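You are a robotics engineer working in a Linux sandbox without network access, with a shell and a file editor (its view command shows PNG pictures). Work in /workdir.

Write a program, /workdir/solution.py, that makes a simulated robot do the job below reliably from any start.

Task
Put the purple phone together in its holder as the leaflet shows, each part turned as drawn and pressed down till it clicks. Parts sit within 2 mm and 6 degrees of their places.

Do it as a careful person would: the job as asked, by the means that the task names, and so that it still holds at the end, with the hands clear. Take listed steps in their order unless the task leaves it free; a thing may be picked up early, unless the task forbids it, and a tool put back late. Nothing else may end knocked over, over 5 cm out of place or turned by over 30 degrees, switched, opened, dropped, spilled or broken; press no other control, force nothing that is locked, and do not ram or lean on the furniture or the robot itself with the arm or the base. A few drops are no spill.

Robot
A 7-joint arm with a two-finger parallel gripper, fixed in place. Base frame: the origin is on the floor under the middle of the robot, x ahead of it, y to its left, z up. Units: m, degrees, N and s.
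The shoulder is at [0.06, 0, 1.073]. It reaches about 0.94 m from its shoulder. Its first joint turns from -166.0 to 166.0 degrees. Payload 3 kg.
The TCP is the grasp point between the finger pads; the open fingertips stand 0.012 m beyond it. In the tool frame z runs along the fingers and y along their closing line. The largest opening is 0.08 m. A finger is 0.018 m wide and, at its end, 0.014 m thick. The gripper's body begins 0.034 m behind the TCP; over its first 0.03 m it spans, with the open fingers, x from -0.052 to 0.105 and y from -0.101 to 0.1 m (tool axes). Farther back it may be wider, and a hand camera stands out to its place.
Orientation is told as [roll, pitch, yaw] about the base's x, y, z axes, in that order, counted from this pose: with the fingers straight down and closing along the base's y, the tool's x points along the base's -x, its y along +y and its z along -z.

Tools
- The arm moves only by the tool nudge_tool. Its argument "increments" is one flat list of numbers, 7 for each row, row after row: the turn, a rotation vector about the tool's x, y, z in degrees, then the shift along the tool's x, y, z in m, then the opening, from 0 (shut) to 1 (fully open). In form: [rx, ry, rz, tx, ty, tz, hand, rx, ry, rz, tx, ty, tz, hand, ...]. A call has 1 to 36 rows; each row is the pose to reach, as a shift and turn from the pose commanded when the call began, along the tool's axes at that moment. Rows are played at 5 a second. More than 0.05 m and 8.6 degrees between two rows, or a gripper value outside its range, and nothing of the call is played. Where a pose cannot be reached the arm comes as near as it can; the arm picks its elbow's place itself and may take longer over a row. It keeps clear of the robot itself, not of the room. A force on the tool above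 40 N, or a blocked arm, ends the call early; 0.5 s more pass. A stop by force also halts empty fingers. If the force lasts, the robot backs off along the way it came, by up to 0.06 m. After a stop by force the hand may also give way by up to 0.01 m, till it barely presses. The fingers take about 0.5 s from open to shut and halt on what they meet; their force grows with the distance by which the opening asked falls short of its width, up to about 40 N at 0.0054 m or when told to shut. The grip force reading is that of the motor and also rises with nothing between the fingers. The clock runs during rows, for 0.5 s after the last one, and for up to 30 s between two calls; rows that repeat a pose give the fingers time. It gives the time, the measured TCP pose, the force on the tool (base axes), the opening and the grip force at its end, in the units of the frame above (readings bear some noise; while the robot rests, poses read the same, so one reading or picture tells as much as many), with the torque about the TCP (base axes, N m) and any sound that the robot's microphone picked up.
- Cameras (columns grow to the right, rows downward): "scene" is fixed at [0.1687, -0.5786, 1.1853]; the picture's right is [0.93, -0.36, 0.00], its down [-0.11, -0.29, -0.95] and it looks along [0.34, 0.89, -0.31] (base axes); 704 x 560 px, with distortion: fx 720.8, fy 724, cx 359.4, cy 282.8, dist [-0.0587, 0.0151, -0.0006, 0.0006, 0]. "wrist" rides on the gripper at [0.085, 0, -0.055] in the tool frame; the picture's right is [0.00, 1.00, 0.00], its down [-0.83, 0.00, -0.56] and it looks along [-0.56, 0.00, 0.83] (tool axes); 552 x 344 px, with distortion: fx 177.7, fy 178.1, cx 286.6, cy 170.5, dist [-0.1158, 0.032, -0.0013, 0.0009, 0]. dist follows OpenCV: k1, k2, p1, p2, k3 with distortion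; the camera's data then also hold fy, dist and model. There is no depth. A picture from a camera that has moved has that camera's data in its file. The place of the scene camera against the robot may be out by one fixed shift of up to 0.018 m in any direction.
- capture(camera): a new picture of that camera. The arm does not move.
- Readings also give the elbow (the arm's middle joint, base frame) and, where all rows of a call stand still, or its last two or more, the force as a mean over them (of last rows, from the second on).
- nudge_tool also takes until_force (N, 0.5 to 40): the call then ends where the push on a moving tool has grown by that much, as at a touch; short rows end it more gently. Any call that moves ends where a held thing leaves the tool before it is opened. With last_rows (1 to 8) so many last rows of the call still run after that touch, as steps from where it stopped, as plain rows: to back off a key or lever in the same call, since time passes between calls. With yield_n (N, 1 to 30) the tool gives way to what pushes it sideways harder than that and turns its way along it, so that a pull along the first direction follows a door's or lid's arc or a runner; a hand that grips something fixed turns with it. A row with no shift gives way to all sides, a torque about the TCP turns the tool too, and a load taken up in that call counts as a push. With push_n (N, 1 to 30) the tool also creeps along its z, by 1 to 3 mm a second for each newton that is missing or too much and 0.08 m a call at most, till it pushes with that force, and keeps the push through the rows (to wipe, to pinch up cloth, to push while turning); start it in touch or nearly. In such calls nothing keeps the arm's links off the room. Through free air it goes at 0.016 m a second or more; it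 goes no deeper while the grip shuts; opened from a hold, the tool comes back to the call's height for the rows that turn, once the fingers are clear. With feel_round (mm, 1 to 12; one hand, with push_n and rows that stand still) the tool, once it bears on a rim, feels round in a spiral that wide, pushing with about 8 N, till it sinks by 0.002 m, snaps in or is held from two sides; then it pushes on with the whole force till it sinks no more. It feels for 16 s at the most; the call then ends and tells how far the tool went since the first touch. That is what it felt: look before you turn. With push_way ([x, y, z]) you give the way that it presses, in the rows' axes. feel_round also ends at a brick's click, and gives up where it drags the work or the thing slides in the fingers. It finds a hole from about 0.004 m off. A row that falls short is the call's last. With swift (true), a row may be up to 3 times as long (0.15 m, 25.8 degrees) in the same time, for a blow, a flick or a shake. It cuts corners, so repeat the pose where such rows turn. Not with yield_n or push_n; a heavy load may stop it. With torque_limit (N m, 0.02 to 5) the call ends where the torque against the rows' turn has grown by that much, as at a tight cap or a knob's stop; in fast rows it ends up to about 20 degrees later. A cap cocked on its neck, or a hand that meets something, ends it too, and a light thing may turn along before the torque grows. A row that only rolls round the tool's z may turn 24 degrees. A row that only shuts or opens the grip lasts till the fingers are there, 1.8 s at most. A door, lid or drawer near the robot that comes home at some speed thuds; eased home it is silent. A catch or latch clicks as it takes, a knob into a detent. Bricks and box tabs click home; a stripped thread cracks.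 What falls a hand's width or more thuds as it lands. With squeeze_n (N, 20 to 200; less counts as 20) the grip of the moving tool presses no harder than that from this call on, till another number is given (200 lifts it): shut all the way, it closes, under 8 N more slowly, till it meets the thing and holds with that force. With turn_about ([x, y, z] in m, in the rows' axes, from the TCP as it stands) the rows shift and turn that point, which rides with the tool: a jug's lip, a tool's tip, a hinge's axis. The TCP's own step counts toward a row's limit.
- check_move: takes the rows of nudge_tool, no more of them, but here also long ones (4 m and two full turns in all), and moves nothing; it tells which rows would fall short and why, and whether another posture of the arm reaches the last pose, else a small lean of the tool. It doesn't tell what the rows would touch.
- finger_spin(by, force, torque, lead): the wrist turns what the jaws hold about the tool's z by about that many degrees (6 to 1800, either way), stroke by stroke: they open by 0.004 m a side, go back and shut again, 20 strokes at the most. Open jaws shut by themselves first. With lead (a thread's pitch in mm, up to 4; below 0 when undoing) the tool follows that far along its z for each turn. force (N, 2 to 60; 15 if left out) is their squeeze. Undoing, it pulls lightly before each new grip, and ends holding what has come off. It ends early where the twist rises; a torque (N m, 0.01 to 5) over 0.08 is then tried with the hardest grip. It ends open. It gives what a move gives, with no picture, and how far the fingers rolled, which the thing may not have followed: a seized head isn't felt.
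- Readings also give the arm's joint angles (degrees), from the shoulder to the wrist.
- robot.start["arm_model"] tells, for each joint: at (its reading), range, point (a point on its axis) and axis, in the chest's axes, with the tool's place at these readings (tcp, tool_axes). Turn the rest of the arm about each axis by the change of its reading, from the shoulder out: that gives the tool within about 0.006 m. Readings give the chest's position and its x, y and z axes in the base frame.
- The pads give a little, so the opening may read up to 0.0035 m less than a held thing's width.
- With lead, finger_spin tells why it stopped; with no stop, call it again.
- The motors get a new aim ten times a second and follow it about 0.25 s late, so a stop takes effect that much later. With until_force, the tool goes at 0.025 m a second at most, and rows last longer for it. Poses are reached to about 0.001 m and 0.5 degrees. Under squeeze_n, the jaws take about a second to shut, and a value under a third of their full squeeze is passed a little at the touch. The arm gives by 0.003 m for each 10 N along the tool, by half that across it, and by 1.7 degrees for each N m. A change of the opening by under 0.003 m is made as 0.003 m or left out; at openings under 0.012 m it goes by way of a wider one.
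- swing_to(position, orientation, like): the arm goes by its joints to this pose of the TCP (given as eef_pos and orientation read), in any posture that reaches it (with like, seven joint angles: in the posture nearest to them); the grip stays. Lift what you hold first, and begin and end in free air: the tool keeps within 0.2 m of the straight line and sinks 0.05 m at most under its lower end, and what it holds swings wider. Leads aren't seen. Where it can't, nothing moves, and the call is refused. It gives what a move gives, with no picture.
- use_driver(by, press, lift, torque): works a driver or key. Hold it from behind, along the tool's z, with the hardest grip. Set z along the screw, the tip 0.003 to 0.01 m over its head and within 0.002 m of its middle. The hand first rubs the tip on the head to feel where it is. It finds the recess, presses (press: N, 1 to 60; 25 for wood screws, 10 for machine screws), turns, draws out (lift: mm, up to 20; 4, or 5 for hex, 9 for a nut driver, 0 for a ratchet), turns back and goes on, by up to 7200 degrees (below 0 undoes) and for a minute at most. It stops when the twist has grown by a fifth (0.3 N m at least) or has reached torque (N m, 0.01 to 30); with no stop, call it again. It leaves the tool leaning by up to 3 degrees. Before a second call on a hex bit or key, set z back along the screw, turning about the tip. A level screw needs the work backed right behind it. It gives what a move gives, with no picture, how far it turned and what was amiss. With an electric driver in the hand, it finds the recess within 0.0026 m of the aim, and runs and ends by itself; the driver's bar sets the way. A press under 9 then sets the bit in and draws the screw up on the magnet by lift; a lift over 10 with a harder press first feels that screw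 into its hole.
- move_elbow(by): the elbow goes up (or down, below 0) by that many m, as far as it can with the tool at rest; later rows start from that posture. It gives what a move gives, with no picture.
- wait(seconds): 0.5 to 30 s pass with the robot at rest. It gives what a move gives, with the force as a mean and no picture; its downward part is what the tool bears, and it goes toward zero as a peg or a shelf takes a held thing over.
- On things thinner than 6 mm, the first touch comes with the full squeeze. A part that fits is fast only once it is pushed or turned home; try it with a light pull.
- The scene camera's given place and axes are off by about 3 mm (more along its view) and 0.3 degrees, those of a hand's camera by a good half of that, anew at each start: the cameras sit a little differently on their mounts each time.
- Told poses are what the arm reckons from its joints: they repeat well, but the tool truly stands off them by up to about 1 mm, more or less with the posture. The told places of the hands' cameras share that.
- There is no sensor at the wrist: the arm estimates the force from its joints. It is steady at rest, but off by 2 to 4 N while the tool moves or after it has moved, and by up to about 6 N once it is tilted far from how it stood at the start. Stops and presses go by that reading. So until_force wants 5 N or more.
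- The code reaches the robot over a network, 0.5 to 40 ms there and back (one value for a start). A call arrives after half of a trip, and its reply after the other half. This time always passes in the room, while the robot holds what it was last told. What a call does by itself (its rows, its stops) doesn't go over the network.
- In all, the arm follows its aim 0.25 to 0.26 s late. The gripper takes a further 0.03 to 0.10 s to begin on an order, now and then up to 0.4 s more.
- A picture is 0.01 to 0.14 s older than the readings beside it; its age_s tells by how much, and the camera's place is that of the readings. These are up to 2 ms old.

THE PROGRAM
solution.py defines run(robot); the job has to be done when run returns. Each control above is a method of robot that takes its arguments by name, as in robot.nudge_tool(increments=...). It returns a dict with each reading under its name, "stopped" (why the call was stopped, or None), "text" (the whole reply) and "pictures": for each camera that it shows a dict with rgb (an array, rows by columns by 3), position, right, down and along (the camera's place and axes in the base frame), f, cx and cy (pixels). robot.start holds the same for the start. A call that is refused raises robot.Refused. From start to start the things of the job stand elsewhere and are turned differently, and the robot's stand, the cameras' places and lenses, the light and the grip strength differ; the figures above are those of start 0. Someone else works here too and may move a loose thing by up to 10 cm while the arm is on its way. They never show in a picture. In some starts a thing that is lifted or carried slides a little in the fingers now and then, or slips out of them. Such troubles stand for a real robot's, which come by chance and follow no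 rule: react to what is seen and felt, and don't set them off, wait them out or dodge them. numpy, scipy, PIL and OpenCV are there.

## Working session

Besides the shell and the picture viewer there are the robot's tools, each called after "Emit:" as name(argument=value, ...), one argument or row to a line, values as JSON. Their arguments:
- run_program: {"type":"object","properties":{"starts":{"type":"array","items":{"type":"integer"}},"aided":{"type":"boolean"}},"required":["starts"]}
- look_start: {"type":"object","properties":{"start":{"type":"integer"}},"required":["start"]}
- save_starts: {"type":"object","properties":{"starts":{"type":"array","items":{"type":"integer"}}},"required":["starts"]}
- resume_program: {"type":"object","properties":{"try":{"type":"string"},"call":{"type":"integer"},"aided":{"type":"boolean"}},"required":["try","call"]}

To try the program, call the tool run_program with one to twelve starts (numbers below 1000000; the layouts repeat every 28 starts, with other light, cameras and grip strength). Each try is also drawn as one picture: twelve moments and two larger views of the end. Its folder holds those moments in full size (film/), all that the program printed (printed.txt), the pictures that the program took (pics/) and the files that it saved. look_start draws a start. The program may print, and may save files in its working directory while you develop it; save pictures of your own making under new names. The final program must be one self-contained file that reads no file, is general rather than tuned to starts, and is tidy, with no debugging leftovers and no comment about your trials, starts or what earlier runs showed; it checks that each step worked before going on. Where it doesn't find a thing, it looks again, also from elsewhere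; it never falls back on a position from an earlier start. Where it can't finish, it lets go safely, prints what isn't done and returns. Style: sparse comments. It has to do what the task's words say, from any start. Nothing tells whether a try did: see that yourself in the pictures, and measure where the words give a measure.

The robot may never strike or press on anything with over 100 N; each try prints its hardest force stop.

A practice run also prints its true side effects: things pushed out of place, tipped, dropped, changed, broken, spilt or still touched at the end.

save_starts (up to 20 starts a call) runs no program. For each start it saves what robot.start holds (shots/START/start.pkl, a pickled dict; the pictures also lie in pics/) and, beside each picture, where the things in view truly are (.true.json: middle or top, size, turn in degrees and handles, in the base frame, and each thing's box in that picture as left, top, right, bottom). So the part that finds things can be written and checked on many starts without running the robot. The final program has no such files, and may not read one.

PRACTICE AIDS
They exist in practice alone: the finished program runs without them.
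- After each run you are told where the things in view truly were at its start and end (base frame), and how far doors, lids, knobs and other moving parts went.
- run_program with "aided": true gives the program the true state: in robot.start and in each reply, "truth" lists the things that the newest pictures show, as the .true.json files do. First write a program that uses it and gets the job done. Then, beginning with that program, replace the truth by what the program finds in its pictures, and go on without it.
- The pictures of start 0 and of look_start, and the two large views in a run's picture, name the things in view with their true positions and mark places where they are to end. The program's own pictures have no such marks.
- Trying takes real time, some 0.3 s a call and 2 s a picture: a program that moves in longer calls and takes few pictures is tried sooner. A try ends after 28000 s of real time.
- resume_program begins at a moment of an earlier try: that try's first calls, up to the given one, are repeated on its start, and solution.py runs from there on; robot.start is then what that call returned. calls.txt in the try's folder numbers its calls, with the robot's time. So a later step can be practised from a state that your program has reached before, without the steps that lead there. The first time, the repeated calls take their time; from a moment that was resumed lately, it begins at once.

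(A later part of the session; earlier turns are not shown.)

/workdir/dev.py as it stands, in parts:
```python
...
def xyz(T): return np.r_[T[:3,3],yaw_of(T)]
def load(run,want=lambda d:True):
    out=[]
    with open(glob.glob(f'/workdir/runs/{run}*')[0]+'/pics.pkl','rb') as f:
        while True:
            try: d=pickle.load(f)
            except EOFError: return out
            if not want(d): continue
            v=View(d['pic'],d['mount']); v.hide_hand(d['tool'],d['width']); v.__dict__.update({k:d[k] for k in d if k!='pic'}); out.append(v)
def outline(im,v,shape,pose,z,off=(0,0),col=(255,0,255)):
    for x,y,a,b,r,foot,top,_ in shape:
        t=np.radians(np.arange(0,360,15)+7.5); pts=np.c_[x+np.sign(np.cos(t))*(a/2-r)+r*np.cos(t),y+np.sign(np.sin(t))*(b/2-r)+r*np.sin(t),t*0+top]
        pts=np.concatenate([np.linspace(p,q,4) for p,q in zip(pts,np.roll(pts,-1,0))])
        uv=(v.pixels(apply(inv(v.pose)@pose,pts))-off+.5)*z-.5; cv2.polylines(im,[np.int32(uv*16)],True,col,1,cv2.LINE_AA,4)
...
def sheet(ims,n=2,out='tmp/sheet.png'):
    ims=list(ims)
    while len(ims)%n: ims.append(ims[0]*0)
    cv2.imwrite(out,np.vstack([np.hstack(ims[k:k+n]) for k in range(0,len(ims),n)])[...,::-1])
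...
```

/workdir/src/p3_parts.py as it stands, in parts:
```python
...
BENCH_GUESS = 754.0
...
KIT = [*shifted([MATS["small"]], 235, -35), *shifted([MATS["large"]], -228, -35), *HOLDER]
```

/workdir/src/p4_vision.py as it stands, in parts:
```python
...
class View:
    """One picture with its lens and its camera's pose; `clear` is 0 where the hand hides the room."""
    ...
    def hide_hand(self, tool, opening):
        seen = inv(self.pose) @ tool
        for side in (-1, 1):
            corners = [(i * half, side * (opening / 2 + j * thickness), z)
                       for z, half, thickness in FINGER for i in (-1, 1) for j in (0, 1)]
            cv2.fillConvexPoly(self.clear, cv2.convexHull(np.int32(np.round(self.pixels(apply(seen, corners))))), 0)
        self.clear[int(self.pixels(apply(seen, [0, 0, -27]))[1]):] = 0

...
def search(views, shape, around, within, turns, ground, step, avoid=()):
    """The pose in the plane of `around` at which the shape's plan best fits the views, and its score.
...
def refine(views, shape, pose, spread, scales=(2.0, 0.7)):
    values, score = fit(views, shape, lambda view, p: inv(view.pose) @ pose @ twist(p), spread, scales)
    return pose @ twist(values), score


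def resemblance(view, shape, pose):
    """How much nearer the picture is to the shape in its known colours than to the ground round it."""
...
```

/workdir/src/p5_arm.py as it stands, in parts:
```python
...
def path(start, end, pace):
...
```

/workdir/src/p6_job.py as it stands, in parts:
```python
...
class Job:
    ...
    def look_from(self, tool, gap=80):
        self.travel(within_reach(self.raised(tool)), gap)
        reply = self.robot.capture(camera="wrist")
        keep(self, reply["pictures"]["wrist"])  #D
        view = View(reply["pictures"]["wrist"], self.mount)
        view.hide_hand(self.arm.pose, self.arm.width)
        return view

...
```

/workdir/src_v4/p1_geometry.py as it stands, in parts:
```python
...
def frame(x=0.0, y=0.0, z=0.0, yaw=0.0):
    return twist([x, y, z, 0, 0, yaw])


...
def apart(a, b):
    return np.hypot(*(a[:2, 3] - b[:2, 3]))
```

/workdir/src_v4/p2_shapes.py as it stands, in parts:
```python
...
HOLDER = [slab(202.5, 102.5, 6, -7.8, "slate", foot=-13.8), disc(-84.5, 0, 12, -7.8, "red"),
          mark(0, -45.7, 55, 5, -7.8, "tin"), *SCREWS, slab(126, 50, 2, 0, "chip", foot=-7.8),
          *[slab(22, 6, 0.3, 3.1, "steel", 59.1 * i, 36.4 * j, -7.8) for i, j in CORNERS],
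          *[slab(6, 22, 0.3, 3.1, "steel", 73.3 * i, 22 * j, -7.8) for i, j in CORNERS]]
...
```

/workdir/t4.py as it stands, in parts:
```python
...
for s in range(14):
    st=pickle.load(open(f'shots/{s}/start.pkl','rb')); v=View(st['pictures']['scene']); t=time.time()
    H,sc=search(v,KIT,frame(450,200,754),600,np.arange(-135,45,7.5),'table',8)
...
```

```bash
cd /workdir && sed -n 291,543p src/p6*; cat dev.py
```

```text
                spot = levelled(pose @ frame(x, y, top, heading) @ frame(inner)) @ frame(shift - inner)
                cost = 0.6 + (shift / most) ** 2
                roll = np.clip(np.degrees(np.arcsin((pose @ frame(yaw=heading))[2, 1])), -14, 14)
                pitches = (0, -12, -24, 24) if stretch(spot @ hand_at(0, 0, 0, 0)) > REACH else (0,)
                for share, pitch in product((0, 0.4, 0.7, 1) if abs(roll) > 4 else (0,), pitches):
                    tool = spot @ twist([0, 0, 0, share * roll, 0, 0]) @ hand_at(0, 0, 0, 0, pitch)
                    yield tool, width, cost + abs(pitch) / 40
                if part.tumbled:  # a hand that leans back now can turn the part further
                    yield spot @ hand_at(0, 0, 0, 0, -12) @ frame(-4), width, cost - 2

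    def free_grip(self, part, pose, relief, daring=0.0):
        """The grip on a stray part in which the fingers reach furthest down its sides; `daring` varies the choice."""
        best, best_score = None, -np.inf
        for tool, width, cost in self.grip_choices(part, pose):
            soles, wide_soles = (apply(tool, sole_points(width + 5, margin)) for margin in (1.2, 4))
            x, y, _ = apply(inv(pose), soles).T
            if abs(winding(tool)) > 135 or stretch(tool) > FULL_REACH or any(
                    outline_distance(x, y, layer).min() < 0 for layer in part.shape if layer[5] == 0):
                continue
            sink = width / 2 * abs((inv(tool) @ pose)[1, 2])
            wanted = min(part.body[6] - (-2 if part.tumbled else part.grip[2]), 15 - 2 * sink)
            bite, safe_bite = (min(relief.clearance(points) - sink, wanted) for points in (soles, wide_soles))
            score = min(bite, 3) + 0.3 * np.clip(safe_bite, 0, 3) - cost - 0.1 * sink
            score += daring * self.arm.dice.random()
            if score > best_score and bite > (1.7 if part.is_card else 0.6):
                best_score = score
                best = Grip(tool @ frame(z=bite + sink), width, bite + 2 * sink, bite < wanted, cost == 0)
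        return best

    def drag_ways(self, part, pose, relief):
        """Straight ways to drag the part with the shut fingers: shifts, each with a hand's pose that gets that far."""
        square = self.mats[part.mat] if apart(pose, self.phone) > 120 else self.phone
        turn = wrap(yaw_of(square) - yaw_of(pose), 90) * part.is_card
        top = levelled(pose @ frame(*part.body[:2], part.body[6]))
        sunk = np.minimum((points := apply(pose, part.footprint))[:, 2] - relief.under(points), 0)
        fingers = [top @ frame(yaw=heading) @ hand_at(x, y, 0, 0)
                   for y, x, heading in product((0, -11, 11), (0, -7, 7), (180, 90, 270, 0))]
        fingers = [tool for tool in fingers if abs(winding(tool)) < 110 and stretch(tool) < FULL_REACH]
        for bearing in np.radians(yaw_of(square) + np.arange(0, 360, 45)):
            way, usable = [], fingers
            for distance in range(0, 230, 2):
                shift = frame(distance * np.cos(bearing), distance * np.sin(bearing)) @ top @ frame(
                    yaw=turn * min(distance / 10, 1)) @ inv(top)
                points = apply(shift @ pose, part.footprint)
                usable = [tool for tool in usable if relief.clearance(apply(shift @ tool, sole_points(2, 2))) > -0.1]
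                if not usable or (points[:, 2] - relief.under(points) < sunk - 1).any():
                    break
                way.append((shift, usable[0]))
                if relief.under((shift @ top)[:3, 3]) < relief.under(top[:3, 3]) - 1:
                    break
            yield way

    def make_room(self, part, pose, relief):
        """Drags a part that can't be gripped where it lies away from what is in the way, or a card over an edge."""
        plans, ways = [], list(self.drag_ways(part, pose, relief))
        for way in ways:
            for index, (shift, _) in enumerate(way):
                moved = shift @ pose
                if not part.is_card:
                    moved = at_height(levelled(moved), relief.under(apply(moved, part.footprint)).max())
                if index > 1 and self.free_grip(part, moved, relief):
                    plans.append(way[:index + (3 if part.is_card else 6)])
                    break
        plans = plans or [way[:min(len(way) - 3, 14)] for way in ways if len(way) > 8]
        if not plans:
            raise Trouble(f"there is no room for the fingers beside the {part.name}")
        way = min(plans, key=lambda plan: len(plan) + 6 * self.arm.dice.random())[:18]
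        arm, tool = self.arm, way[-1][1]
        self.travel(tool, 0)
        arm.move(frame(z=3 + part.size * np.sin(np.radians(tilt_of(pose)))) @ tool, pace=5, until_force=8)
        arm.feel_down(lowest_tip(tool) - 3, step=0.5, force=1.8)
        stops = [shift @ at_height(arm.aim, arm.pose[2, 3] - 0.7) for shift, _ in way]
        arm.move(stops[0], stops[min(5, len(way) - 1)], stops[-1], pace=1.2, touching=True)
        self.rise()
        log("  slid", xyz(inv(pose) @ way[-1][0] @ pose), "to", xyz(inv(self.phone) @ way[-1][0] @ pose), truth(self, part, way[-1][0] @ pose))  #D

    def pick(self, part, pose, grip):
        """Grips the part and lifts it; returns its pose in the tool's frame."""
        arm = self.arm
        above = grip.tool @ frame(z=-grip.depth - 1.5) if grip.depth else grip.tool
        self.travel(grip.tool @ frame(z=-20) if grip.depth else above, round(grip.width) + 5)
        gently = 11 <= grip.width < 30 and not grip.grounded
        if gently:
            arm.trim_fingers(grip.width + 5.27)
        if grip.depth:
            arm.move(above, pace=3, until_force=8)
        arm.settle(above, 0.4)
        if grip.depth:
            gently &= not arm.feel_down(lowest_tip(grip.tool) + (-2 if grip.grounded else 0.4))
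            log("  felt", lowest_tip(arm.pose) - lowest_tip(grip.tool), gently)  #D
            if lowest_tip(arm.pose) - lowest_tip(grip.tool) > max(2.5, grip.depth / 2):
                raise Trouble(f"the fingers do not get down beside the {part.name}")
        # A thin part is easily kicked over, so the jaws first stop just short of it.
        if gently:
            arm.stroke(arm.width - 5)
        w1 = arm.width  #D
        arm.set_fingers(0)
        log("  gripped", grip.width, arm.width, w1, truth(self, part, pose))  #D
        if not -2.6 - 0.004 * tilt_of(pose) * grip.width < arm.width - grip.width < 1.5:
            raise Trouble(f"the {part.name} is not held by its sides")
        held = inv(arm.pose) @ levelled(pose)
        held[1, 3] = (inv(grip.tool) @ pose)[1, 3]
        self.rise(CARRY + part.size * np.sin(np.radians(tilt_of(pose))))
        return held

    def route(self, part, held):
        """Stops that keep a small part over clear ground: between the posts, then along the front of the holder."""
        if part.size > 30:
            return []
        mat, (x, y, turn), stops = self.mats[part.mat], part.rest, []
        round_front = part.seat[0] < 40 and not part.is_card
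        if apart(self.arm.aim @ held, self.post(part)) < 10 and (x > -60 or round_front):
            lane = min(y + 26, 21)
            way_out = next((row for row in (21, -30) if row <= lane + 1 and (
                not round_front or (inv(self.phone) @ mat @ frame(-120, row))[1, 3] < -65)), -82)
            column = min(x - 15, -54)
            stops = [mat @ frame(*place, 0, turn) for place in (
                (x - 15, lane), (column, lane), (column, way_out), (-125 if round_front else -100, way_out))]
        if round_front and apart(self.arm.aim @ held, self.seat(part)) > 90:
            stops.append(self.phone @ frame(part.seat[0], -80))
        return [stop @ inv(held) for stop in stops]

    def carry(self, *stops):
        height = max(CARRY, lowest_tip(self.arm.aim) - self.phone[2, 3])
        self.arm.move(*[frame(z=self.phone[2, 3] + height - lowest_tip(stop)) @ stop for stop in stops], pace=24)

    def place(self, part, held):
        tool = self.raised(self.seat(part) @ frame(z=1.4) @ inv(held), part.floor)
        self.carry(*self.route(part, held), tool)
        log("  held", self.arm.width, truth(self, part, self.arm.pose @ held))  #D
        self.arm.settle(tool, 0.22, part.size)
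        log("  release", self.arm.width, xyz(inv(self.seat(part)) @ self.arm.pose @ held))  #D
        self.let_go()
        log("  placed", truth(self, part, self.seat(part)))  #D

    def put_down(self, part, held, post):
        tools = [post @ frame(z=0.5, yaw=turn) @ inv(held) for turn in sorted(range(-90, 91, 10), key=abs)]
        tool = within_reach(min(tools, key=lambda tool: max(abs(winding(tool)), 135)))
        self.carry(tool)
        self.arm.move(tool, pace=4, touching=True, until_force=10)
        self.let_go()
        self.perch = post
        log("  put back", truth(self, part, post))  #D

    def turn_over(self, part):
        """Tips the hand on its side just above a clear spot, so that the part rolls over as it is let go."""
        spot = self.mats["small"] @ frame(0, 20) if part.is_card else self.phone @ frame(55, -105, TABLE)
        upright, tipped, low = (spot @ hand_at(0, 0, z, 160, pitch) for z, pitch in ((70, 0), (90, 85), (56, 85)))
        self.carry(upright)
        self.arm.move(upright, tipped)
        try:
            self.arm.move(low, pace=5, touching=True, until_force=10)
            self.arm.set_fingers(self.arm.width + 12)
        finally:
            self.arm.move(tipped, upright, pace=15)
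        log("  turned over", truth(self, part, self.phone))  #D

    def let_go(self):
        self.arm.set_fingers(max(12.5, self.arm.width + 5))
        self.rise()

    def press(self, part):
        """Presses with the shut fingers till the part clicks; tells whether it is home."""
        spot = self.phone @ hand_at(*part.press, part.grip[3])
        self.travel(spot, 0)
        self.arm.set_fingers(0)
        for wary in (True,) * 6 + (False,):
            if not self.arm.bear_down(spot, 5 if part is STEPS[0] else FIRMEST_PRESS, wary):
                break
        proud = lowest_tip(self.arm.pose) - lowest_tip(spot)
        self.rise()
        return self.check_chassis(proud) if part is STEPS[0] else self.arm.clicked

    def check_chassis(self, proud):
        """The chassis has no catch: it is home when it lies flat on the pad, and then it tells the phone's place."""
        views = [self.look_from(self.phone @ camera_over(x, y, CRUISE, heading)) for x, y, heading in PHONE_VIEWS]
        pose, score = refine(views, CHASSIS_MARKS, self.phone, [2, 2, 1, 0, 0, 1])
        offset = untwist(inv(self.phone) @ pose)
        log("phone", offset, score, proud)  #D
        if score < 0.3 or proud > 1 or np.abs(offset).max() > 1.8:
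            return False
        self.phone = at_height(pose, self.phone[2, 3])
        return True

    def put_in(self, part, held):
        self.place(part, held)
        return self.arm.clicked or self.press(part)

    def advance(self, part, attempt, spots, before):
        """Brings the part a step nearer to its place from wherever it lies; tells whether it is home."""
        perch, self.perch = self.perch, None
        lying, pose = part, None if perch is None else self.find_on_post(part, perch)
        if pose is None:
            lying, pose = self.hunt(part, spots, before)
        elif stretch(tool := self.usual_grip(part, pose)) <= FULL_REACH:
            return self.put_in(part, self.pick(part, pose, Grip(tool, part.width)))
        relief = self.relief()
        grip = self.free_grip(lying, pose, relief, 0.7 * min(max(attempt - 1, 0), 3))
        seated = not lying.tumbled and apart(pose, self.seat(part)) < 1.2 and tilt_of(pose) < 8
        if seated and (attempt % 3 == 1 or grip is None):
            return self.press(part)
        if grip is None:
            self.make_room(lying, pose, relief)
            return False
        log("  free grip", untwist(inv(pose) @ grip.tool @ TIP @ twist([0, 0, 0, 0, 180, 0])), grip.width, grip.depth, grip.grounded, "U" if grip.usual else "")  #D
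        self.misses.append(pose)
        held = self.pick(lying, pose, grip)
        self.misses.pop()
        if grip.usual:
            return self.put_in(part, held)
        if lying.tumbled:
            self.turn_over(part)
        else:
            self.put_down(part, held, self.post(STEPS[0] if part.mat == "large" else part))
        return False

    def install(self, part):
        log(part.name)  #D
        post, problem = self.post(part), "it would not go home"
        spots = [self.phone @ frame(np.sign((inv(self.phone) @ post)[0, 3]) * 20, -20, POST_TOP),
                 frame(*post[:3, 3], yaw_of(self.phone))]
        before = self.overviews(spots)
        self.perch, self.misses, self.arm.last_shut, self.arm.clicked = post, [], post, False
        for attempt in range(ATTEMPTS):
            try:
                if self.advance(part, attempt, spots, before):
                    return
            except Trouble as trouble:
                log("  TROUBLE", trouble, truth(self, part, self.phone))  #D
                problem = trouble
                self.let_go()
                if self.arm.clicked:
                    return
        raise Trouble(problem)

    def run(self):
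        try:
            self.find_holder()
            self.touch_pad()
            self.calibrate()
            for name in MATS:
                self.find_mat(name)
            for part in STEPS:
                self.install(part)
                self.left.remove(part)
        except (Trouble, self.robot.Refused) as trouble:
            print(f"Stopped: {trouble}. Not fitted: {', '.join(part.name for part in self.left)}.")
        self.let_go()
        self.arm.move(frame(z=150) @ within_reach(self.arm.aim), touching=True)


def run(robot):
    Job(robot).run()
import pickle,json,time,glob,sys
for f in sorted(glob.glob('/workdir/src/p[0-9]*.py')): exec(compile(open(f).read(),f,'exec'))
np.set_printoptions(precision=2,suppress=True,linewidth=170)
def xyz(T): return np.r_[T[:3,3],yaw_of(T)]
def load(run,want=lambda d:True):
    out=[]
    with open(glob.glob(f'/workdir/runs/{run}*')[0]+'/pics.pkl','rb') as f:
        while True:
            try: d=pickle.load(f)
            except EOFError: return out
            if not want(d): continue
            v=View(d['pic'],d['mount']); v.hide_hand(d['tool'],d['width']); v.__dict__.update({k:d[k] for k in d if k!='pic'}); out.append(v)
def outline(im,v,shape,pose,z,off=(0,0),col=(255,0,255)):
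    for x,y,a,b,r,foot,top,_ in shape:
        t=np.radians(np.arange(0,360,15)+7.5); pts=np.c_[x+np.sign(np.cos(t))*(a/2-r)+r*np.cos(t),y+np.sign(np.sin(t))*(b/2-r)+r*np.sin(t),t*0+top]
        pts=np.concatenate([np.linspace(p,q,4) for p,q in zip(pts,np.roll(pts,-1,0))])
        uv=(v.pixels(apply(inv(v.pose)@pose,pts))-off+.5)*z-.5; cv2.polylines(im,[np.int32(uv*16)],True,col,1,cv2.LINE_AA,4)
def tile(v,crop=(0,0,552,344),z=1.5,over=(),label=None):
    im=cv2.resize(v.rgb[crop[1]:crop[3],crop[0]:crop[2]],None,fx=z,fy=z,interpolation=cv2.INTER_CUBIC); im=(255*np.clip(im/255,0,1)**(1/1.5)).astype(np.uint8).copy()
    for shape,pose in over: outline(im,v,shape,pose,z,crop[:2])
    cv2.putText(im,label or v.tag,(4,14),0,0.5,(255,255,0),1); return im
def sheet(ims,n=2,out='tmp/sheet.png'):
    ims=list(ims)
    while len(ims)%n: ims.append(ims[0]*0)
    cv2.imwrite(out,np.vstack([np.hstack(ims[k:k+n]) for k in range(0,len(ims),n)])[...,::-1])
PART={p.name:p for p in STEPS}

def tr(v,name):
    t=[t for t in v.truth or [] if t['name'].endswith(name)]
    return frame(*np.array(t[0]['centre'])*1000,t[0]['yaw']) if t else None
def first(n,kind):
    seen={}
    def want(d):
        if kind not in d['tag']: return False
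        seen[d['tag']]=seen.get(d['tag'],0)+1; return seen[d['tag']]<=n
    return want
def log(*a): print(*[round(float(x),2) if isinstance(x,(float,np.floating)) else x for x in a])
def truth(*a): return ''
def job(v,name):
    J=Job.__new__(Job); J.phone,J.mats,J.homes,J.left=v.phone,v.mats,{},STEPS[[p.name for p in STEPS].index(name):]
    class A: dice=np.random.default_rng(0)
    J.arm=A; return J
def cases():
    for k,o in enumerate(pickle.load(open('/workdir/tmp/set.pkl','rb'))): o['k']=k; yield o
def views_of(o):
    out=[]
    for d in o['views']:
        v=View(d['pic'],d['mount']); v.hide_hand(d['tool'],d['width']); v.__dict__.update({k:d[k] for k in d if k!='pic'}); out.append(v)
    return out
def crop(v,p,h,px=170,label='',over=()):
    u=np.int32(v.pixels(apply(inv(v.pose),p))); u=np.clip(u,h,[552-h,344-h])
    return cv2.resize(tile(v,(u[0]-h,u[1]-h,u[0]+h,u[1]+h),z=px/2/h,label=label,over=over),(px,px))
```

```bash
cd /workdir && ls shots; ls shots/$(ls shots | head -1) shots/$(ls shots | head -1)/pics; ls runs | tail -40; du -sh runs; df -h . | tail -1; cat ed.py; cat summ.py
```

```text
0
1
10
11
12
13
2
3
4
5
6
7
8
9
shots/0:
pics
start.pkl

shots/0/pics:
000_scene.json
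000_scene.png
000_scene.true.json
000_wrist.json
000_wrist.png
000_wrist.true.json
042_start63
043_start36
043_start39
044_start1
044_start6
045_start1
045_start6
046_start1
046_start6
047_start6
048_start39
048_start41
048_start56
048_start57
048_start58
048_start59
048_start60
048_start61
048_start62
048_start63
048_start64
048_start65
049_start41
049_start57
049_start59
049_start61
049_start63
049_start65
050_start59
050_start61
051_start57
051_start62
052_start57
052_start62
053_start66
053_start67
053_start68
053_start69
053_start84
053_start85
14G	runs
/dev/vda        252G   16G   66G  20% /
def sub(p,old,new):
    s=open(p).read(); assert s.count(old)>=1,(p,old); open(p,'w').write(s.replace(old,new))
def between(p,a,b,new):
    s=open(p).read(); i=s.index(a); j=s.index(b,i); open(p,'w').write(s[:i]+new+s[j:])
P2,P3,P4,P5,P6='src/p2_shapes.py','src/p3_parts.py','src/p4_vision.py','src/p5_arm.py','src/p6_job.py'
import sys,re,glob,numpy as np
def blocks(path):
    out=[]
    for l in open(path):
        m=re.match(r'\s*\d+ ([a-z][a-z ]+)$',l.rstrip())
        if m: out.append([m[1],[]])
        elif out: out[-1][1].append(l.rstrip()[5:].strip())
    return out
def T(l):
    m=re.search(r'T<(.*)>',l); return m[1] if m else ''
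def short(lines):
    s=[]
    for l in lines:
        w=l.split()[0]
        if l.startswith('TROUBLE'):
            why=next((v for k,v in (('INJ','inj'),('left the tool','SLIP'),('no room','noroom'),('not found','notfound'),('its sides','notheld'),('force','FORCE'),('get down','nodown'),('reach','reach')) if k in l),l[8:30])
            s.append(why+('@'+re.sub(r'\.\d','',T(l)) if why in('inj','SLIP','notheld','FORCE') else ''))
        elif w=='fitted':
            t=T(l).split(); s.append(('F' if 'True' in l else 'f')+('?' if not t else '+' if np.hypot(float(t[0]),float(t[1]))<2.5 else '-')+('!' if t and ('True' in l)!=(int(t[4][1:])>60) else ''))
        elif w=='free': s.append('g'+l.split(']')[1].split()[1][:3]+('U' if l.endswith('U') else ''))
        elif w=='put': s.append('back('+re.sub(r'\.\d','',T(l))+')')
        elif w=='press': s.append('CLICK' if 'True' in l else 'noclick')
        elif w in('GIVEUP','CRASH','gave'): s.append(w)
        elif 'passed its limit' in l and w=='>>': s.append('40N')
        elif w=='turned': s.append('turn@'+re.sub(r'\.\d','',T(l)))
        elif w=='slid': s.append('slid@'+re.sub(r'\.\d','',T(l)))
    return ' '.join(s)
if __name__=='__main__':
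    for d in sorted(glob.glob(f'runs/{sys.argv[1]}*')):
        print('==',d)
        for name,lines in blocks(d+'/log.txt'):
            if len(sys.argv)>2:
                if sys.argv[2] in name: print('\n'.join(l[:200] for l in lines if not re.match('settle|small|large|release',l))[:int(sys.argv[3]) if len(sys.argv)>3 else 2500])
            elif short(lines) not in('CLICK','noclick' if name=='chassis' else ''): print(name[:8],short(lines)[:230])
```

```bash
cd /workdir && grep -h "survey" runs/*/log.txt | head -100; cat runs/053_start66/log.txt
```

```text
   2 survey [676.5 359.5 754.  -90. ] 0.71
   2 survey [676.78 358.65 754.   -90.04] 0.85
   2 survey [295.39 586.79 754.   -45.  ] 0.78
   3 survey [294.37 586.26 754.   -44.92] 0.92
   2 survey [623.76 310.83 754.   -88.5 ] 0.7
   2 survey [623.93 310.49 754.   -89.95] 0.87
   2 survey [676.5 359.5 754.  -90. ] 0.7
   3 survey [676.89 358.62 754.   -90.03] 0.86
   2 survey [295.39 586.79 754.   -45.  ] 0.78
   3 survey [294.38 586.32 754.   -44.97] 0.92
   4 survey [623.76 310.83 754.   -91.5 ] 0.7
   4 survey [623.9  310.31 754.   -90.  ] 0.88
   2 survey [329.01 623.4  754.   -43.5 ] 0.74
   2 survey [329.3  622.93 754.   -44.69] 0.9
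   2 survey [624. 307. 754. -90.] 0.62
   2 survey [624.25 307.37 754.   -90.04] 0.79
   2 survey [626.  360.  754.  -91.5] 0.69
   2 survey [625.81 359.51 754.   -90.03] 0.83
   2 survey [572.5 358.  754.  -90. ] 0.69
   2 survey [573.33 357.31 754.   -89.92] 0.85
   2 survey [329.01 623.4  754.   -43.5 ] 0.74
   2 survey [329.29 622.81 754.   -44.68] 0.89
   2 survey [225.07 592.93 754.   -45.  ] 0.7
   2 survey [224.57 591.4  754.   -45.04] 0.85
   2 survey [258.92 623.33 754.   -46.5 ] 0.73
   2 survey [259.33 621.94 754.   -44.98] 0.9
   2 survey [575. 358. 754. -90.] 0.7
   3 survey [573.56 357.23 754.   -89.95] 0.85
   3 survey [329.01 623.4  754.   -43.5 ] 0.74
   3 survey [329.4  622.8  754.   -44.69] 0.89
   2 survey [225.07 592.93 754.   -45.  ] 0.7
   3 survey [224.16 591.02 754.   -45.  ] 0.87
   2 survey [624. 307. 754. -90.] 0.61
   2 survey [624.92 307.36 754.   -89.98] 0.78
   2 survey [626.  360.  754.  -91.5] 0.68
   2 survey [625.79 359.61 754.   -89.99] 0.83
   2 survey [295.39 586.79 754.   -45.  ] 0.78
   2 survey [294.25 586.22 754.   -44.94] 0.93
   1 survey [624. 307. 754. -90.] 0.62
   2 survey [624.14 307.34 754.   -90.03] 0.8
   2 survey [626.  360.  754.  -91.5] 0.69
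   2 survey [625.81 359.51 754.   -90.02] 0.84
   2 survey [626.  360.  754.  -91.5] 0.69
   2 survey [625.81 359.51 754.   -90.03] 0.83
   2 survey [295.39 586.79 754.   -45.  ] 0.76
   2 survey [294.43 586.34 754.   -44.91] 0.92
   2 survey [618.  310.5 754.  -90. ] 0.76
   2 survey [221.11 589.95 754.   -46.5 ] 0.69
   2 survey [257.16 623.91 754.   -45.  ] 0.77
   3 survey [618.  310.5 754.  -90. ] 0.77
   3 survey [221.11 589.95 754.   -46.5 ] 0.69
   2 survey [257.16 623.91 754.   -45.  ] 0.78
   3 survey [258.92 623.33 754.   -46.5 ] 0.73
   2 survey [618.  310.5 754.  -90. ] 0.77
   2 survey [221.11 589.95 754.   -46.5 ] 0.68
   2 survey [257.16 623.91 754.   -45.  ] 0.77
   3 survey [618.  310.5 754.  -90. ] 0.77
   3 survey [221.11 589.95 754.   -46.5 ] 0.69
   2 survey [257.16 623.91 754.   -45.  ] 0.79
   3 survey [258.92 623.33 754.   -46.5 ] 0.73
   5 survey [624.5 308.  754.  -90. ] 0.76
   5 survey [220.12 589.02 754.   -43.5 ] 0.72
   4 survey [253.72 622.14 754.   -45.  ] 0.77
   4 survey [324.58 624.85 754.   -43.5 ] 0.8
   3 survey [222.46 588.46 754.   -45.  ] 0.79
   2 survey [261.82 623.87 754.   -43.5 ] 0.72
   2 survey [620.89 305.87 754.   -88.5 ] 0.65
   2 survey [623.02 357.89 754.   -91.5 ] 0.77
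   4 survey [575.  356.5 754.  -90. ] 0.71
   2 survey [673.  359.5 754.  -90. ] 0.81
   2 survey [220.61 589.39 754.   -45.  ] 0.68
   5 survey [325.18 623.86 754.   -46.5 ] 0.77
   2 survey [223.3 589.3 754.  -45. ] 0.77
   2 survey [384.53 188.45 754.     4.5 ] 0.05
   4 survey [624.31 359.   754.   -90.  ] 0.78
   2 survey [617.76 306.88 754.   -91.5 ] 0.69
   2 survey [258.   623.82 754.   -45.  ] 0.77
   3 survey [617.76 306.88 754.   -91.5 ] 0.7
   2 survey [258.   623.82 754.   -45.  ] 0.76
   2 survey [617.76 306.88 754.   -91.5 ] 0.69
   2 survey [258.   623.82 754.   -45.  ] 0.78
   2 survey [258.   623.82 754.   -45.  ] 0.77
   2 survey [384.53 188.45 754.     4.5 ] 0.05
   5 survey [624.31 359.   754.   -90.  ] 0.79
   3 survey [310.33  35.05 754.    28.5 ] 0.05
   6 survey [675.95 360.72 754.   -90.  ] 0.8
   2 survey [422. 176. 754.   9.] 0.06
   6 survey [624.77 357.54 754.   -90.  ] 0.66
   2 survey [621.28 309.22 754.   -91.5 ] 0.65
   3 survey [292.7  588.37 754.   -45.  ] 0.8
   2 survey [622.5 310.  754.  -90. ] 0.78
   6 survey [220.84 589.93 754.   -45.  ] 0.65
   5 survey [103.06 167.7  754.    22.5 ] 0.3
  11 survey [720.03 253.75 754.   -42.  ] 0.34
  16 survey [257.73 622.58 754.   -46.  ] 0.75
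   6 survey [256.23 622.98 754.   -45.  ] 0.75
   2 survey [326.28 621.21 754.   -45.  ] 0.79
   6 survey [225.07 591.07 754.   -45.  ] 0.73
   2 survey [255.21 623.82 754.   -45.  ] 0.78
   3 survey [310.33  35.05 754.    28.5 ] 0.04
   2 survey [281.04   4.87 754.    28.5 ] 0.06
   5 survey [625.52 308.89 754.   -90.  ] 0.44
   7 survey [289.65 881.33 754.    -1.  ] 0.19
  10 survey [ 698.5  -283.34  754.    -89.  ] 0.35
  14 survey [-274.69  903.08  754.      4.  ] 0.3
  15    >> None None ["uld meet the robot's body; short by 0.037 m and 4.0 degrees)"] [0.2, -2.8, 0.5] [36.4, -95.4, 37.2, 173.8, 37.9, 100.1, 13.0]
  15    >> None None ["uld meet the robot's body; short by 0.034 m and 4.0 degrees)"] [0.3, -2.8, 0.4] [36.4, -95.3, 37.2, 173.7, 37.8, 100.1, 13.1]
  17    >> None None ["uld meet the robot's body; short by 0.034 m and 3.0 degrees)"] [0.5, -2.7, 0.4] [36.4, -95.3, 37.2, 173.7, 37.8, 100.1, 13.0]
  18 survey [ 366.5  -181.54  754.    -94.  ] 0.41
```

Emit:
save_starts(
  starts=[56,57,58,59,60,61,62,63,64,65,66,67,68,69],
)

```text
shots/56: start.pkl, pics/000_scene.true.json, pics/000_wrist.true.json
shots/57: start.pkl, pics/000_scene.true.json, pics/000_wrist.true.json
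shots/58: start.pkl, pics/000_scene.true.json, pics/000_wrist.true.json
shots/59: start.pkl, pics/000_scene.true.json, pics/000_wrist.true.json
shots/60: start.pkl, pics/000_scene.true.json, pics/000_wrist.true.json
shots/61: start.pkl, pics/000_scene.true.json, pics/000_wrist.true.json
shots/62: start.pkl, pics/000_scene.true.json, pics/000_wrist.true.json
shots/63: start.pkl, pics/000_scene.true.json, pics/000_wrist.true.json
shots/64: start.pkl, pics/000_scene.true.json, pics/000_wrist.true.json
shots/65: start.pkl, pics/000_scene.true.json, pics/000_wrist.true.json
shots/66: start.pkl, pics/000_scene.true.json, pics/000_wrist.true.json
shots/67: start.pkl, pics/000_scene.true.json, pics/000_wrist.true.json
shots/68: start.pkl, pics/000_scene.true.json, pics/000_wrist.true.json
shots/69: start.pkl, pics/000_scene.true.json, pics/000_wrist.true.json
```

```bash
cd /workdir && python3 -c "
import json
t=json.load(open('shots/10/pics/000_scene.true.json'))
print(type(t), list(t.keys()) if isinstance(t,dict) else len(t))
th=t['things'] if isinstance(t,dict) else t
for x in th: print(x['name'],x['centre'],x.get('yaw'))
" | head -50
```

```text
<class 'dict'> ['time_s', 'things']
phone chassis [0.477, 0.511, 0.755] -93.0
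logic board [0.571, 0.507, 0.753] -93.0
port board [0.639, 0.173, 0.753] -85.0
selfie camera [0.643, 0.119, 0.753] -85.0
ear speaker [0.648, 0.065, 0.753] -85.0
headphone module [0.653, 0.011, 0.753] -85.0
speaker block [0.589, 0.168, 0.754] -85.0
coin motor [0.593, 0.114, 0.753] -85.0
wide camera [0.598, 0.061, 0.753] -85.0
zoom camera [0.603, 0.007, 0.753] -85.0
square shield [0.537, 0.164, 0.752] -85.0
long shield [0.542, 0.11, 0.752] -85.0
micro sim [0.546, 0.056, 0.751] -85.0
memory card [0.551, 0.002, 0.751] -85.0
link board [0.485, 0.159, 0.752] -85.0
pouch battery [0.703, 0.151, 0.753] -85.0
```

```bash
cd /workdir && cat > t7.py <<'EOF'
from dev import *
ims=[]
for s in range(56,70):
    st=pickle.load(open(f'shots/{s}/start.pkl','rb')); v=View(st['pictures']['scene'])
    t0=time.time()
    p,sc=search([v],KIT,frame(450,200,BENCH_GUESS),600,np.arange(-135,45,7.5),'table',8)
    th=json.load(open(f'shots/{s}/pics/000_scene.true.json'))['things']
    ch=[t for t in th if 'chassis' in t['name']]
    print(s,xyz(p),round(sc,2),v.pose[:3,3],[(t['name'],t['centre']) for t in th if 'hold' in t['name'] or 'chassis' in t['name']],round(time.time()-t0,1))
    im=cv2.resize(v.rgb,None,fx=.55,fy=.55,interpolation=cv2.INTER_AREA).astype(np.uint8).copy(); outline(im,v,KIT[:3],p,.55); cv2.putText(im,str(s),(4,14),0,.5,(255,255,0),1); ims.append(im)
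sheet(ims,4)
EOF
python3 t7.py
```

```text
56 [322. 176. 754.  -0.] 0.55 [ 259.3 -168.4 1525.5] [('phone chassis', [0.483, 0.607, 0.755])] 0.4
57 [610.  280.  754.  -82.5] 0.63 [ 114.7 -447.6 1043.5] [('phone chassis', [0.473, 0.526, 0.755])] 0.4
58 [298. 576. 754. -45.] 0.56 [ 207.8  -66.6 1523. ] [('phone chassis', [0.064, 0.657, 0.755])] 0.4
59 [570. 320. 754. -90.] 0.56 [ 326.   896.3 1501.3] [('phone chassis', [0.499, 0.538, 0.755])] 0.4
60 [226. 616. 754. -60.] 0.56 [ 375.  -237.4 1340.3] [('phone chassis', [-0.002, 0.665, 0.755])] 0.4
61 [130.  264.  754.   37.5] 0.54 [ 328.8 -257.1 1155.3] [('phone chassis', [0.05, 0.674, 0.755])] 0.4
62 [258. 600. 754. -45.] 0.62 [ 244.2 -396.9 1166.5] [('phone chassis', [0.021, 0.676, 0.755])] 0.4
63 [298. 600. 754. -45.] 0.58 [ 646.1 -115.  1259.1] [('phone chassis', [0.062, 0.706, 0.755])] 0.4
64 [218. 584. 754. -45.] 0.55 [ 530.  -349.8 1131.1] [('phone chassis', [0.004, 0.651, 0.755])] 0.4
65 [234. 592. 754. -45.] 0.59 [ 515.5 -240.2 1099.9] [('phone chassis', [0.009, 0.674, 0.755])] 0.4
66 [322.   96.  754.    7.5] 0.56 [ 268.6 -242.2 1503. ] [('phone chassis', [0.477, 0.511, 0.755])] 0.4
67 [290.  152.  754.    7.5] 0.57 [ 103.  -258.1 1312.9] [('phone chassis', [0.468, 0.56, 0.755])] 0.4
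68 [546. 328. 754. -90.] 0.56 [ -20.6 -185.8 1368. ] [('phone chassis', [0.449, 0.548, 0.755])] 0.4
69 [618. 360. 754. -90.] 0.56 [ 417.9 -289.5 1436. ] [('phone chassis', [0.519, 0.583, 0.755])] 0.4
```

View /workdir/tmp/sheet.png

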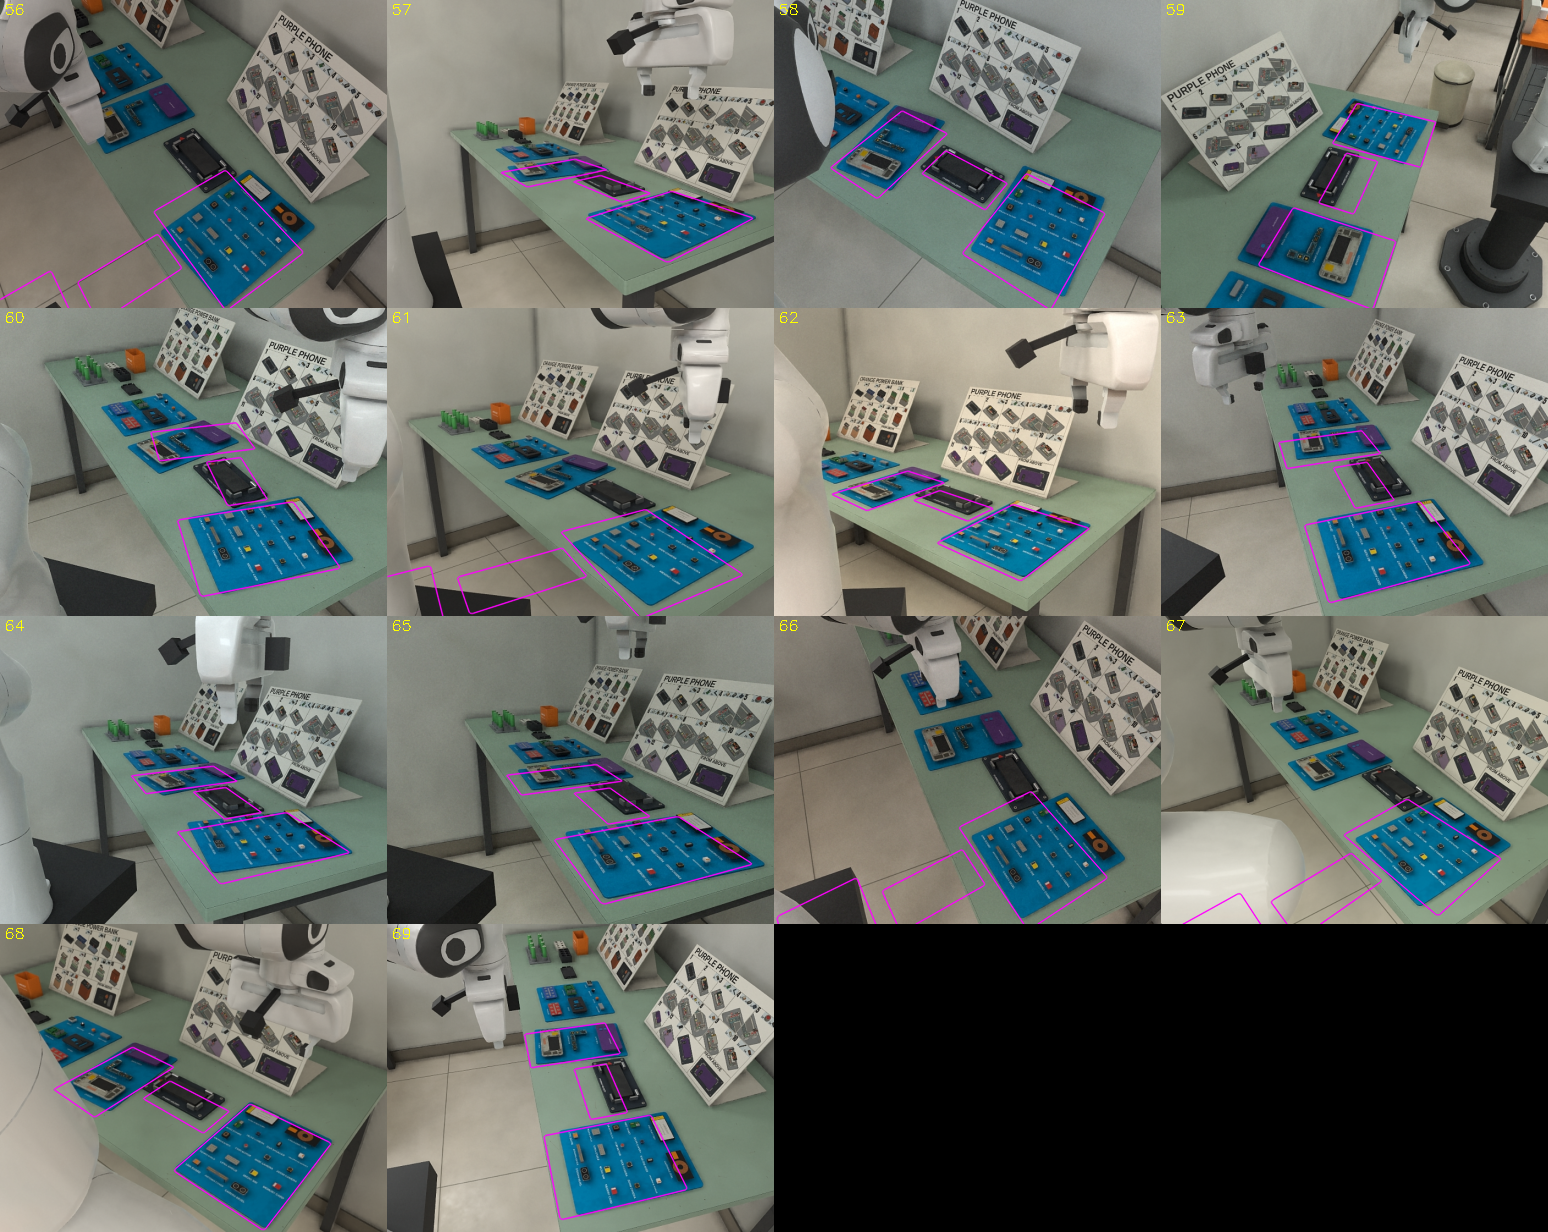

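```bash
cd /workdir && cat > t7.py <<'EOF'
from dev import *
for s in list(range(56,70))+list(range(14)):
    st=pickle.load(open(f'shots/{s}/start.pkl','rb')); v=View(st['pictures']['scene'])
    t0=time.time(); tried=[]; out=[]
    for k in range(3):
        p,sc=search([v],HOLDER,frame(450,200,BENCH_GUESS),600,np.arange(-135,45,7.5),'table',5,[(q,90) for q in tried]); tried.append(p)
        out.append('(%4d %4d %4d) %.2f K%.2f'%(*xyz(p)[[0,1,3]],sc,search([v],KIT,p,80,(-5,0,5),'table',8)[1]))
    print(s,*out,round(time.time()-t0,1))
EOF
python3 t7.py
```

```text
56 ( 635  365  -89) 0.65 K0.57 (1035   80   15) 0.51 K0.08 ( 295  755  -15) 0.45 K0.49 1.6
57 ( 625  310  -89) 0.56 K0.65 ( 950  195   29) 0.56 K0.25 ( 280  150    0) 0.53 K0.47 1.6
58 ( 295  600  -45) 0.67 K0.58 ( 635  255  -37) 0.50 K0.47 ( 475  775  -52) 0.42 K0.18 1.5
59 ( 630  315  -89) 0.72 K0.58 ( 130  350 -112) 0.55 K0.09 (  90  120  -22) 0.53 K0.13 1.5
60 (  70  180    0) 0.74 K0.19 ( 205  610  -45) 0.57 K0.54 ( 430  795  -37) 0.50 K0.09 1.5
61 (  70  180    7) 0.65 K0.30 ( 260  615  -45) 0.60 K0.56 ( -20  385 -135) 0.55 K0.27 1.5
62 ( 125  175  -37) 0.60 K0.04 (  45  410  -45) 0.60 K0.09 ( 265  635  -45) 0.57 K0.64 1.5
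63 ( -95  355   37) 0.64 K0.16 ( 330  645  -45) 0.63 K0.59 ( 165  145  -82) 0.63 K0.02 1.5
64 ( 160  120  -89) 0.56 K0.26 ( 220  600  -45) 0.56 K0.56 (  50  160  -45) 0.47 K0.04 1.5
65 ( 260  650  -45) 0.55 K0.60 (  15  185    0) 0.54 K0.15 ( 105  340   37) 0.53 K0.58 1.6
66 ( 115  685    0) 0.65 K0.18 ( 110  155  -52) 0.64 K0.03 ( 210  680    0) 0.56 K0.21 1.5
67 ( 275  575    0) 0.65 K0.35 ( 855  220  -97) 0.50 K0.09 ( 185  580   -7) 0.44 K0.28 1.6
68 ( 575  350  -89) 0.61 K0.58 (1005  415 -127) 0.54 K0.03 ( 490 -105   15) 0.51 K0.05 1.5
69 ( 680  370  -89) 0.64 K0.59 ( 130  125  -89) 0.64 K0.01 (  55  650    0) 0.60 K0.08 1.6
0 ( 615  360  -89) 0.62 K0.64 ( 275  250    0) 0.62 K0.44 ( 130  100  -89) 0.51 K0.08 1.5
1 ( 630  300  -89) 0.64 K0.57 (  55  290  -97) 0.50 K0.08 ( 115  160  -89) 0.50 K0.07 1.6
2 (  60  345   37) 0.62 K0.24 ( 150  135  -89) 0.58 K0.09 ( 280  640  -45) 0.58 K0.62 1.6
3 ( 640  320  -89) 0.60 K0.61 ( 280  260    0) 0.59 K0.48 ( 920  215   29) 0.56 K0.21 1.6
4 ( 230  605  -45) 0.62 K0.54 ( 120  155  -89) 0.51 K0.15 (-120  260  -37) 0.50 K0.09 1.6
5 ( 260  630  -45) 0.60 K0.56 ( 160  150  -45) 0.57 K0.02 ( 145  325  -45) 0.51 K0.04 1.6
6 ( 265  625  -45) 0.63 K0.61 ( 115  195  -15) 0.53 K0.11 ( 505  760  -97) 0.49 K0.30 1.6
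7 ( -15  305   37) 0.64 K0.19 ( 330  635  -45) 0.63 K0.61 ( 165  140  -75) 0.60 K0.04 1.6
8 ( 215  605  -45) 0.61 K0.54 (-110  170    0) 0.58 K0.09 (  85  165    0) 0.56 K0.17 1.6
9 ( 260  630  -45) 0.59 K0.61 ( 170  120  -75) 0.55 K0.12 (   0  180    0) 0.51 K0.11 1.6
10 ( 210  150    7) 0.55 K0.50 ( 310  150    0) 0.52 K0.61 ( 945  360 -135) 0.46 K0.12 1.6
11 ( 120  105  -89) 0.53 K0.12 (  70  280 -112) 0.52 K0.06 ( 955  185 -105) 0.48 K0.07 1.6
12 ( 580  350  -89) 0.65 K0.57 ( 140  325 -112) 0.55 K0.08 (1010   15  -75) 0.52 K0.02 1.6
13 ( 675  365  -89) 0.67 K0.56 ( 340  740    0) 0.64 K0.30 (  25  475  -89) 0.55 K0.08 1.6
```

```bash
cd /workdir && cat > t8.py <<'EOF'
from dev import *
import os
def firstn(run,n):
    out=[]
    with open(run+'/pics.pkl','rb') as f:
        for _ in range(n):
            try: d=pickle.load(f)
            except EOFError: break
            if 'survey' in d['tag']: out.append(d)
    return out
S=[]
for r in sorted(glob.glob('runs/04[2-9]*')+glob.glob('runs/05*')):
    if os.path.exists(r+'/pics.pkl'):
        for d in firstn(r,12): d['run']=r; S.append(d)
seen=set(); U=[]
for d in S:
    k=(d['run'].split('_')[1],tuple(np.round(d['phone'][:2,3]/30)))
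    if k not in seen: seen.add(k); U.append(d)
pickle.dump(U,open('tmp/surveys.pkl','wb'))
for d in U:
    v=View(d['pic'],d['mount']); v.hide_hand(d['tool'],d['width'])
    p,a=search([v],HOLDER,d['phone'],100,np.arange(-21,22,3),'table',2.5)
    q,b=search([v],HOLDER,d['phone'],100,np.arange(-21,22,3),None,2.5)
    p2,c=refine([v],HOLDER,p,[5,5,0,0,0,3])
    print(d['run'][5:],'(%4d %4d %4d) %.2f | none %.2f d%3d | edge %.2f col %.2f face %.2f'%(*xyz(p)[[0,1,3]],a,b,apart(p,q),c,resemblance(v,HOLDER,p2),search([v],HOLDER,p2,1,(0,),None,2.5)[1]))
EOF
python3 t8.py
```

```text
042_start29 ( 624  305  -89) 0.73 | none 0.59 d  3 | edge 0.84 col 0.73 face 0.57
042_start32 ( 220  589  -46) 0.71 | none 0.59 d  3 | edge 0.86 col 0.66 face 0.55
042_start34 ( 255  620  -45) 0.77 | none 0.60 d  3 | edge 0.85 col 0.73 face 0.58
042_start35 ( 324  624  -43) 0.79 | none 0.67 d  2 | edge 0.92 col 0.74 face 0.63
042_start36 ( 222  588  -45) 0.79 | none 0.61 d  3 | edge 0.89 col 0.75 face 0.59
042_start37 ( 261  623  -43) 0.72 | none 0.57 d  2 | edge 0.91 col 0.66 face 0.53
042_start38 ( 623  306  -88) 0.48 | none 0.62 d  2 | edge 0.82 col 0.77 face 0.57
042_start39 ( 623  360  -91) 0.76 | none 0.67 d  3 | edge 0.84 col 0.73 face 0.64
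042_start40 ( 575  356  -89) 0.70 | none 0.57 d  2 | edge 0.83 col 0.72 face 0.53
042_start41 ( 675  359  -89) 0.81 | none 0.61 d  2 | edge 0.90 col 0.76 face 0.58
042_start60 ( 220  589  -45) 0.66 | none 0.52 d  2 | edge 0.84 col 0.70 face 0.47
042_start63 ( 328  623  -46) 0.76 | none 0.59 d  0 | edge 0.85 col 0.73 face 0.57
043_start36 ( 223  589  -45) 0.77 | none 0.59 d  0 | edge 0.89 col 0.73 face 0.58
043_start39 ( 384  188    4) 0.05 | none 0.10 d 50 | edge 0.07 col -0.30 face 0.07
044_start1 ( 617  306  -91) 0.69 | none 0.61 d  5 | edge 0.81 col 0.74 face 0.55
044_start6 ( 258  623  -45) 0.77 | none 0.58 d  2 | edge 0.79 col 0.73 face 0.53
048_start41 ( 310   35   28) 0.05 | none 0.13 d 54 | edge 0.02 col -0.30 face 0.00
048_start56 ( 422  176    9) 0.06 | none 0.16 d136 | edge 0.04 col -0.30 face 0.05
048_start56 ( 624  357  -89) 0.66 | none 0.51 d  2 | edge 0.86 col 0.63 face 0.47
048_start57 ( 621  309  -91) 0.65 | none 0.55 d  2 | edge 0.79 col 0.70 face 0.51
048_start58 ( 292  588  -45) 0.80 | none 0.63 d  2 | edge 0.94 col 0.77 face 0.59
048_start59 ( 622  310  -89) 0.78 | none 0.56 d  2 | edge 0.83 col 0.72 face 0.53
048_start60 ( 220  589  -44) 0.65 | none 0.51 d  2 | edge 0.85 col 0.69 face 0.48
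048_start61 ( 103  167   22) 0.30 | none 0.21 d 10 | edge 0.00 col 0.11 face 0.15
048_start61 ( 720  253  -41) 0.34 | none 0.28 d 17 | edge 0.04 col -0.30 face 0.26
048_start61 ( 257  622  -45) 0.75 | none 0.64 d  2 | edge 0.86 col 0.75 face 0.61
048_start62 ( 256  622  -45) 0.75 | none 0.58 d  2 | edge 0.86 col 0.72 face 0.54
048_start63 ( 326  621  -45) 0.79 | none 0.58 d  2 | edge 0.85 col 0.74 face 0.53
048_start64 ( 225  591  -45) 0.73 | none 0.58 d  0 | edge 0.88 col 0.72 face 0.54
048_start65 ( 255  623  -45) 0.78 | none 0.58 d  2 | edge 0.86 col 0.76 face 0.53
053_start66 ( 281    4   28) 0.06 | none 0.11 d120 | edge 0.01 col -0.30 face 0.00
053_start66 ( 625  308  -89) 0.44 | none 0.57 d  2 | edge 0.84 col 0.74 face 0.54
053_start66 ( 289  881    0) 0.19 | none 0.14 d  5 | edge 0.12 col -0.30 face 0.00
053_start66 ( 698 -283  -88) 0.35 | none 0.27 d 25 | edge 0.04 col -0.30 face 0.26
053_start66 (-274  903    4) 0.30 | none 0.26 d  0 | edge 0.06 col -0.30 face 0.27
053_start66 ( 366 -181  -93) 0.41 | none 0.35 d 38 | edge 0.11 col -0.19 face 0.31
053_start67 ( 190  159   -4) 0.07 | none 0.10 d123 | edge 0.01 col -0.30 face 0.00
053_start67 ( 623  358  -89) 0.79 | none 0.64 d  3 | edge 0.84 col 0.76 face 0.61
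053_start68 ( 571  358  -89) 0.67 | none 0.55 d  3 | edge 0.84 col 0.74 face 0.51
053_start69 ( 675  362  -89) 0.74 | none 0.54 d  2 | edge 0.88 col 0.74 face 0.50
053_start84 ( 621  358  -89) 0.74 | none 0.58 d  2 | edge 0.83 col 0.73 face 0.54
053_start85 ( 359  874  -10) 0.09 | none 0.14 d 30 | edge 0.03 col -0.18 face 0.17
053_start85 ( 625  307  -89) 0.73 | none 0.61 d  2 | edge 0.86 col 0.73 face 0.59
```

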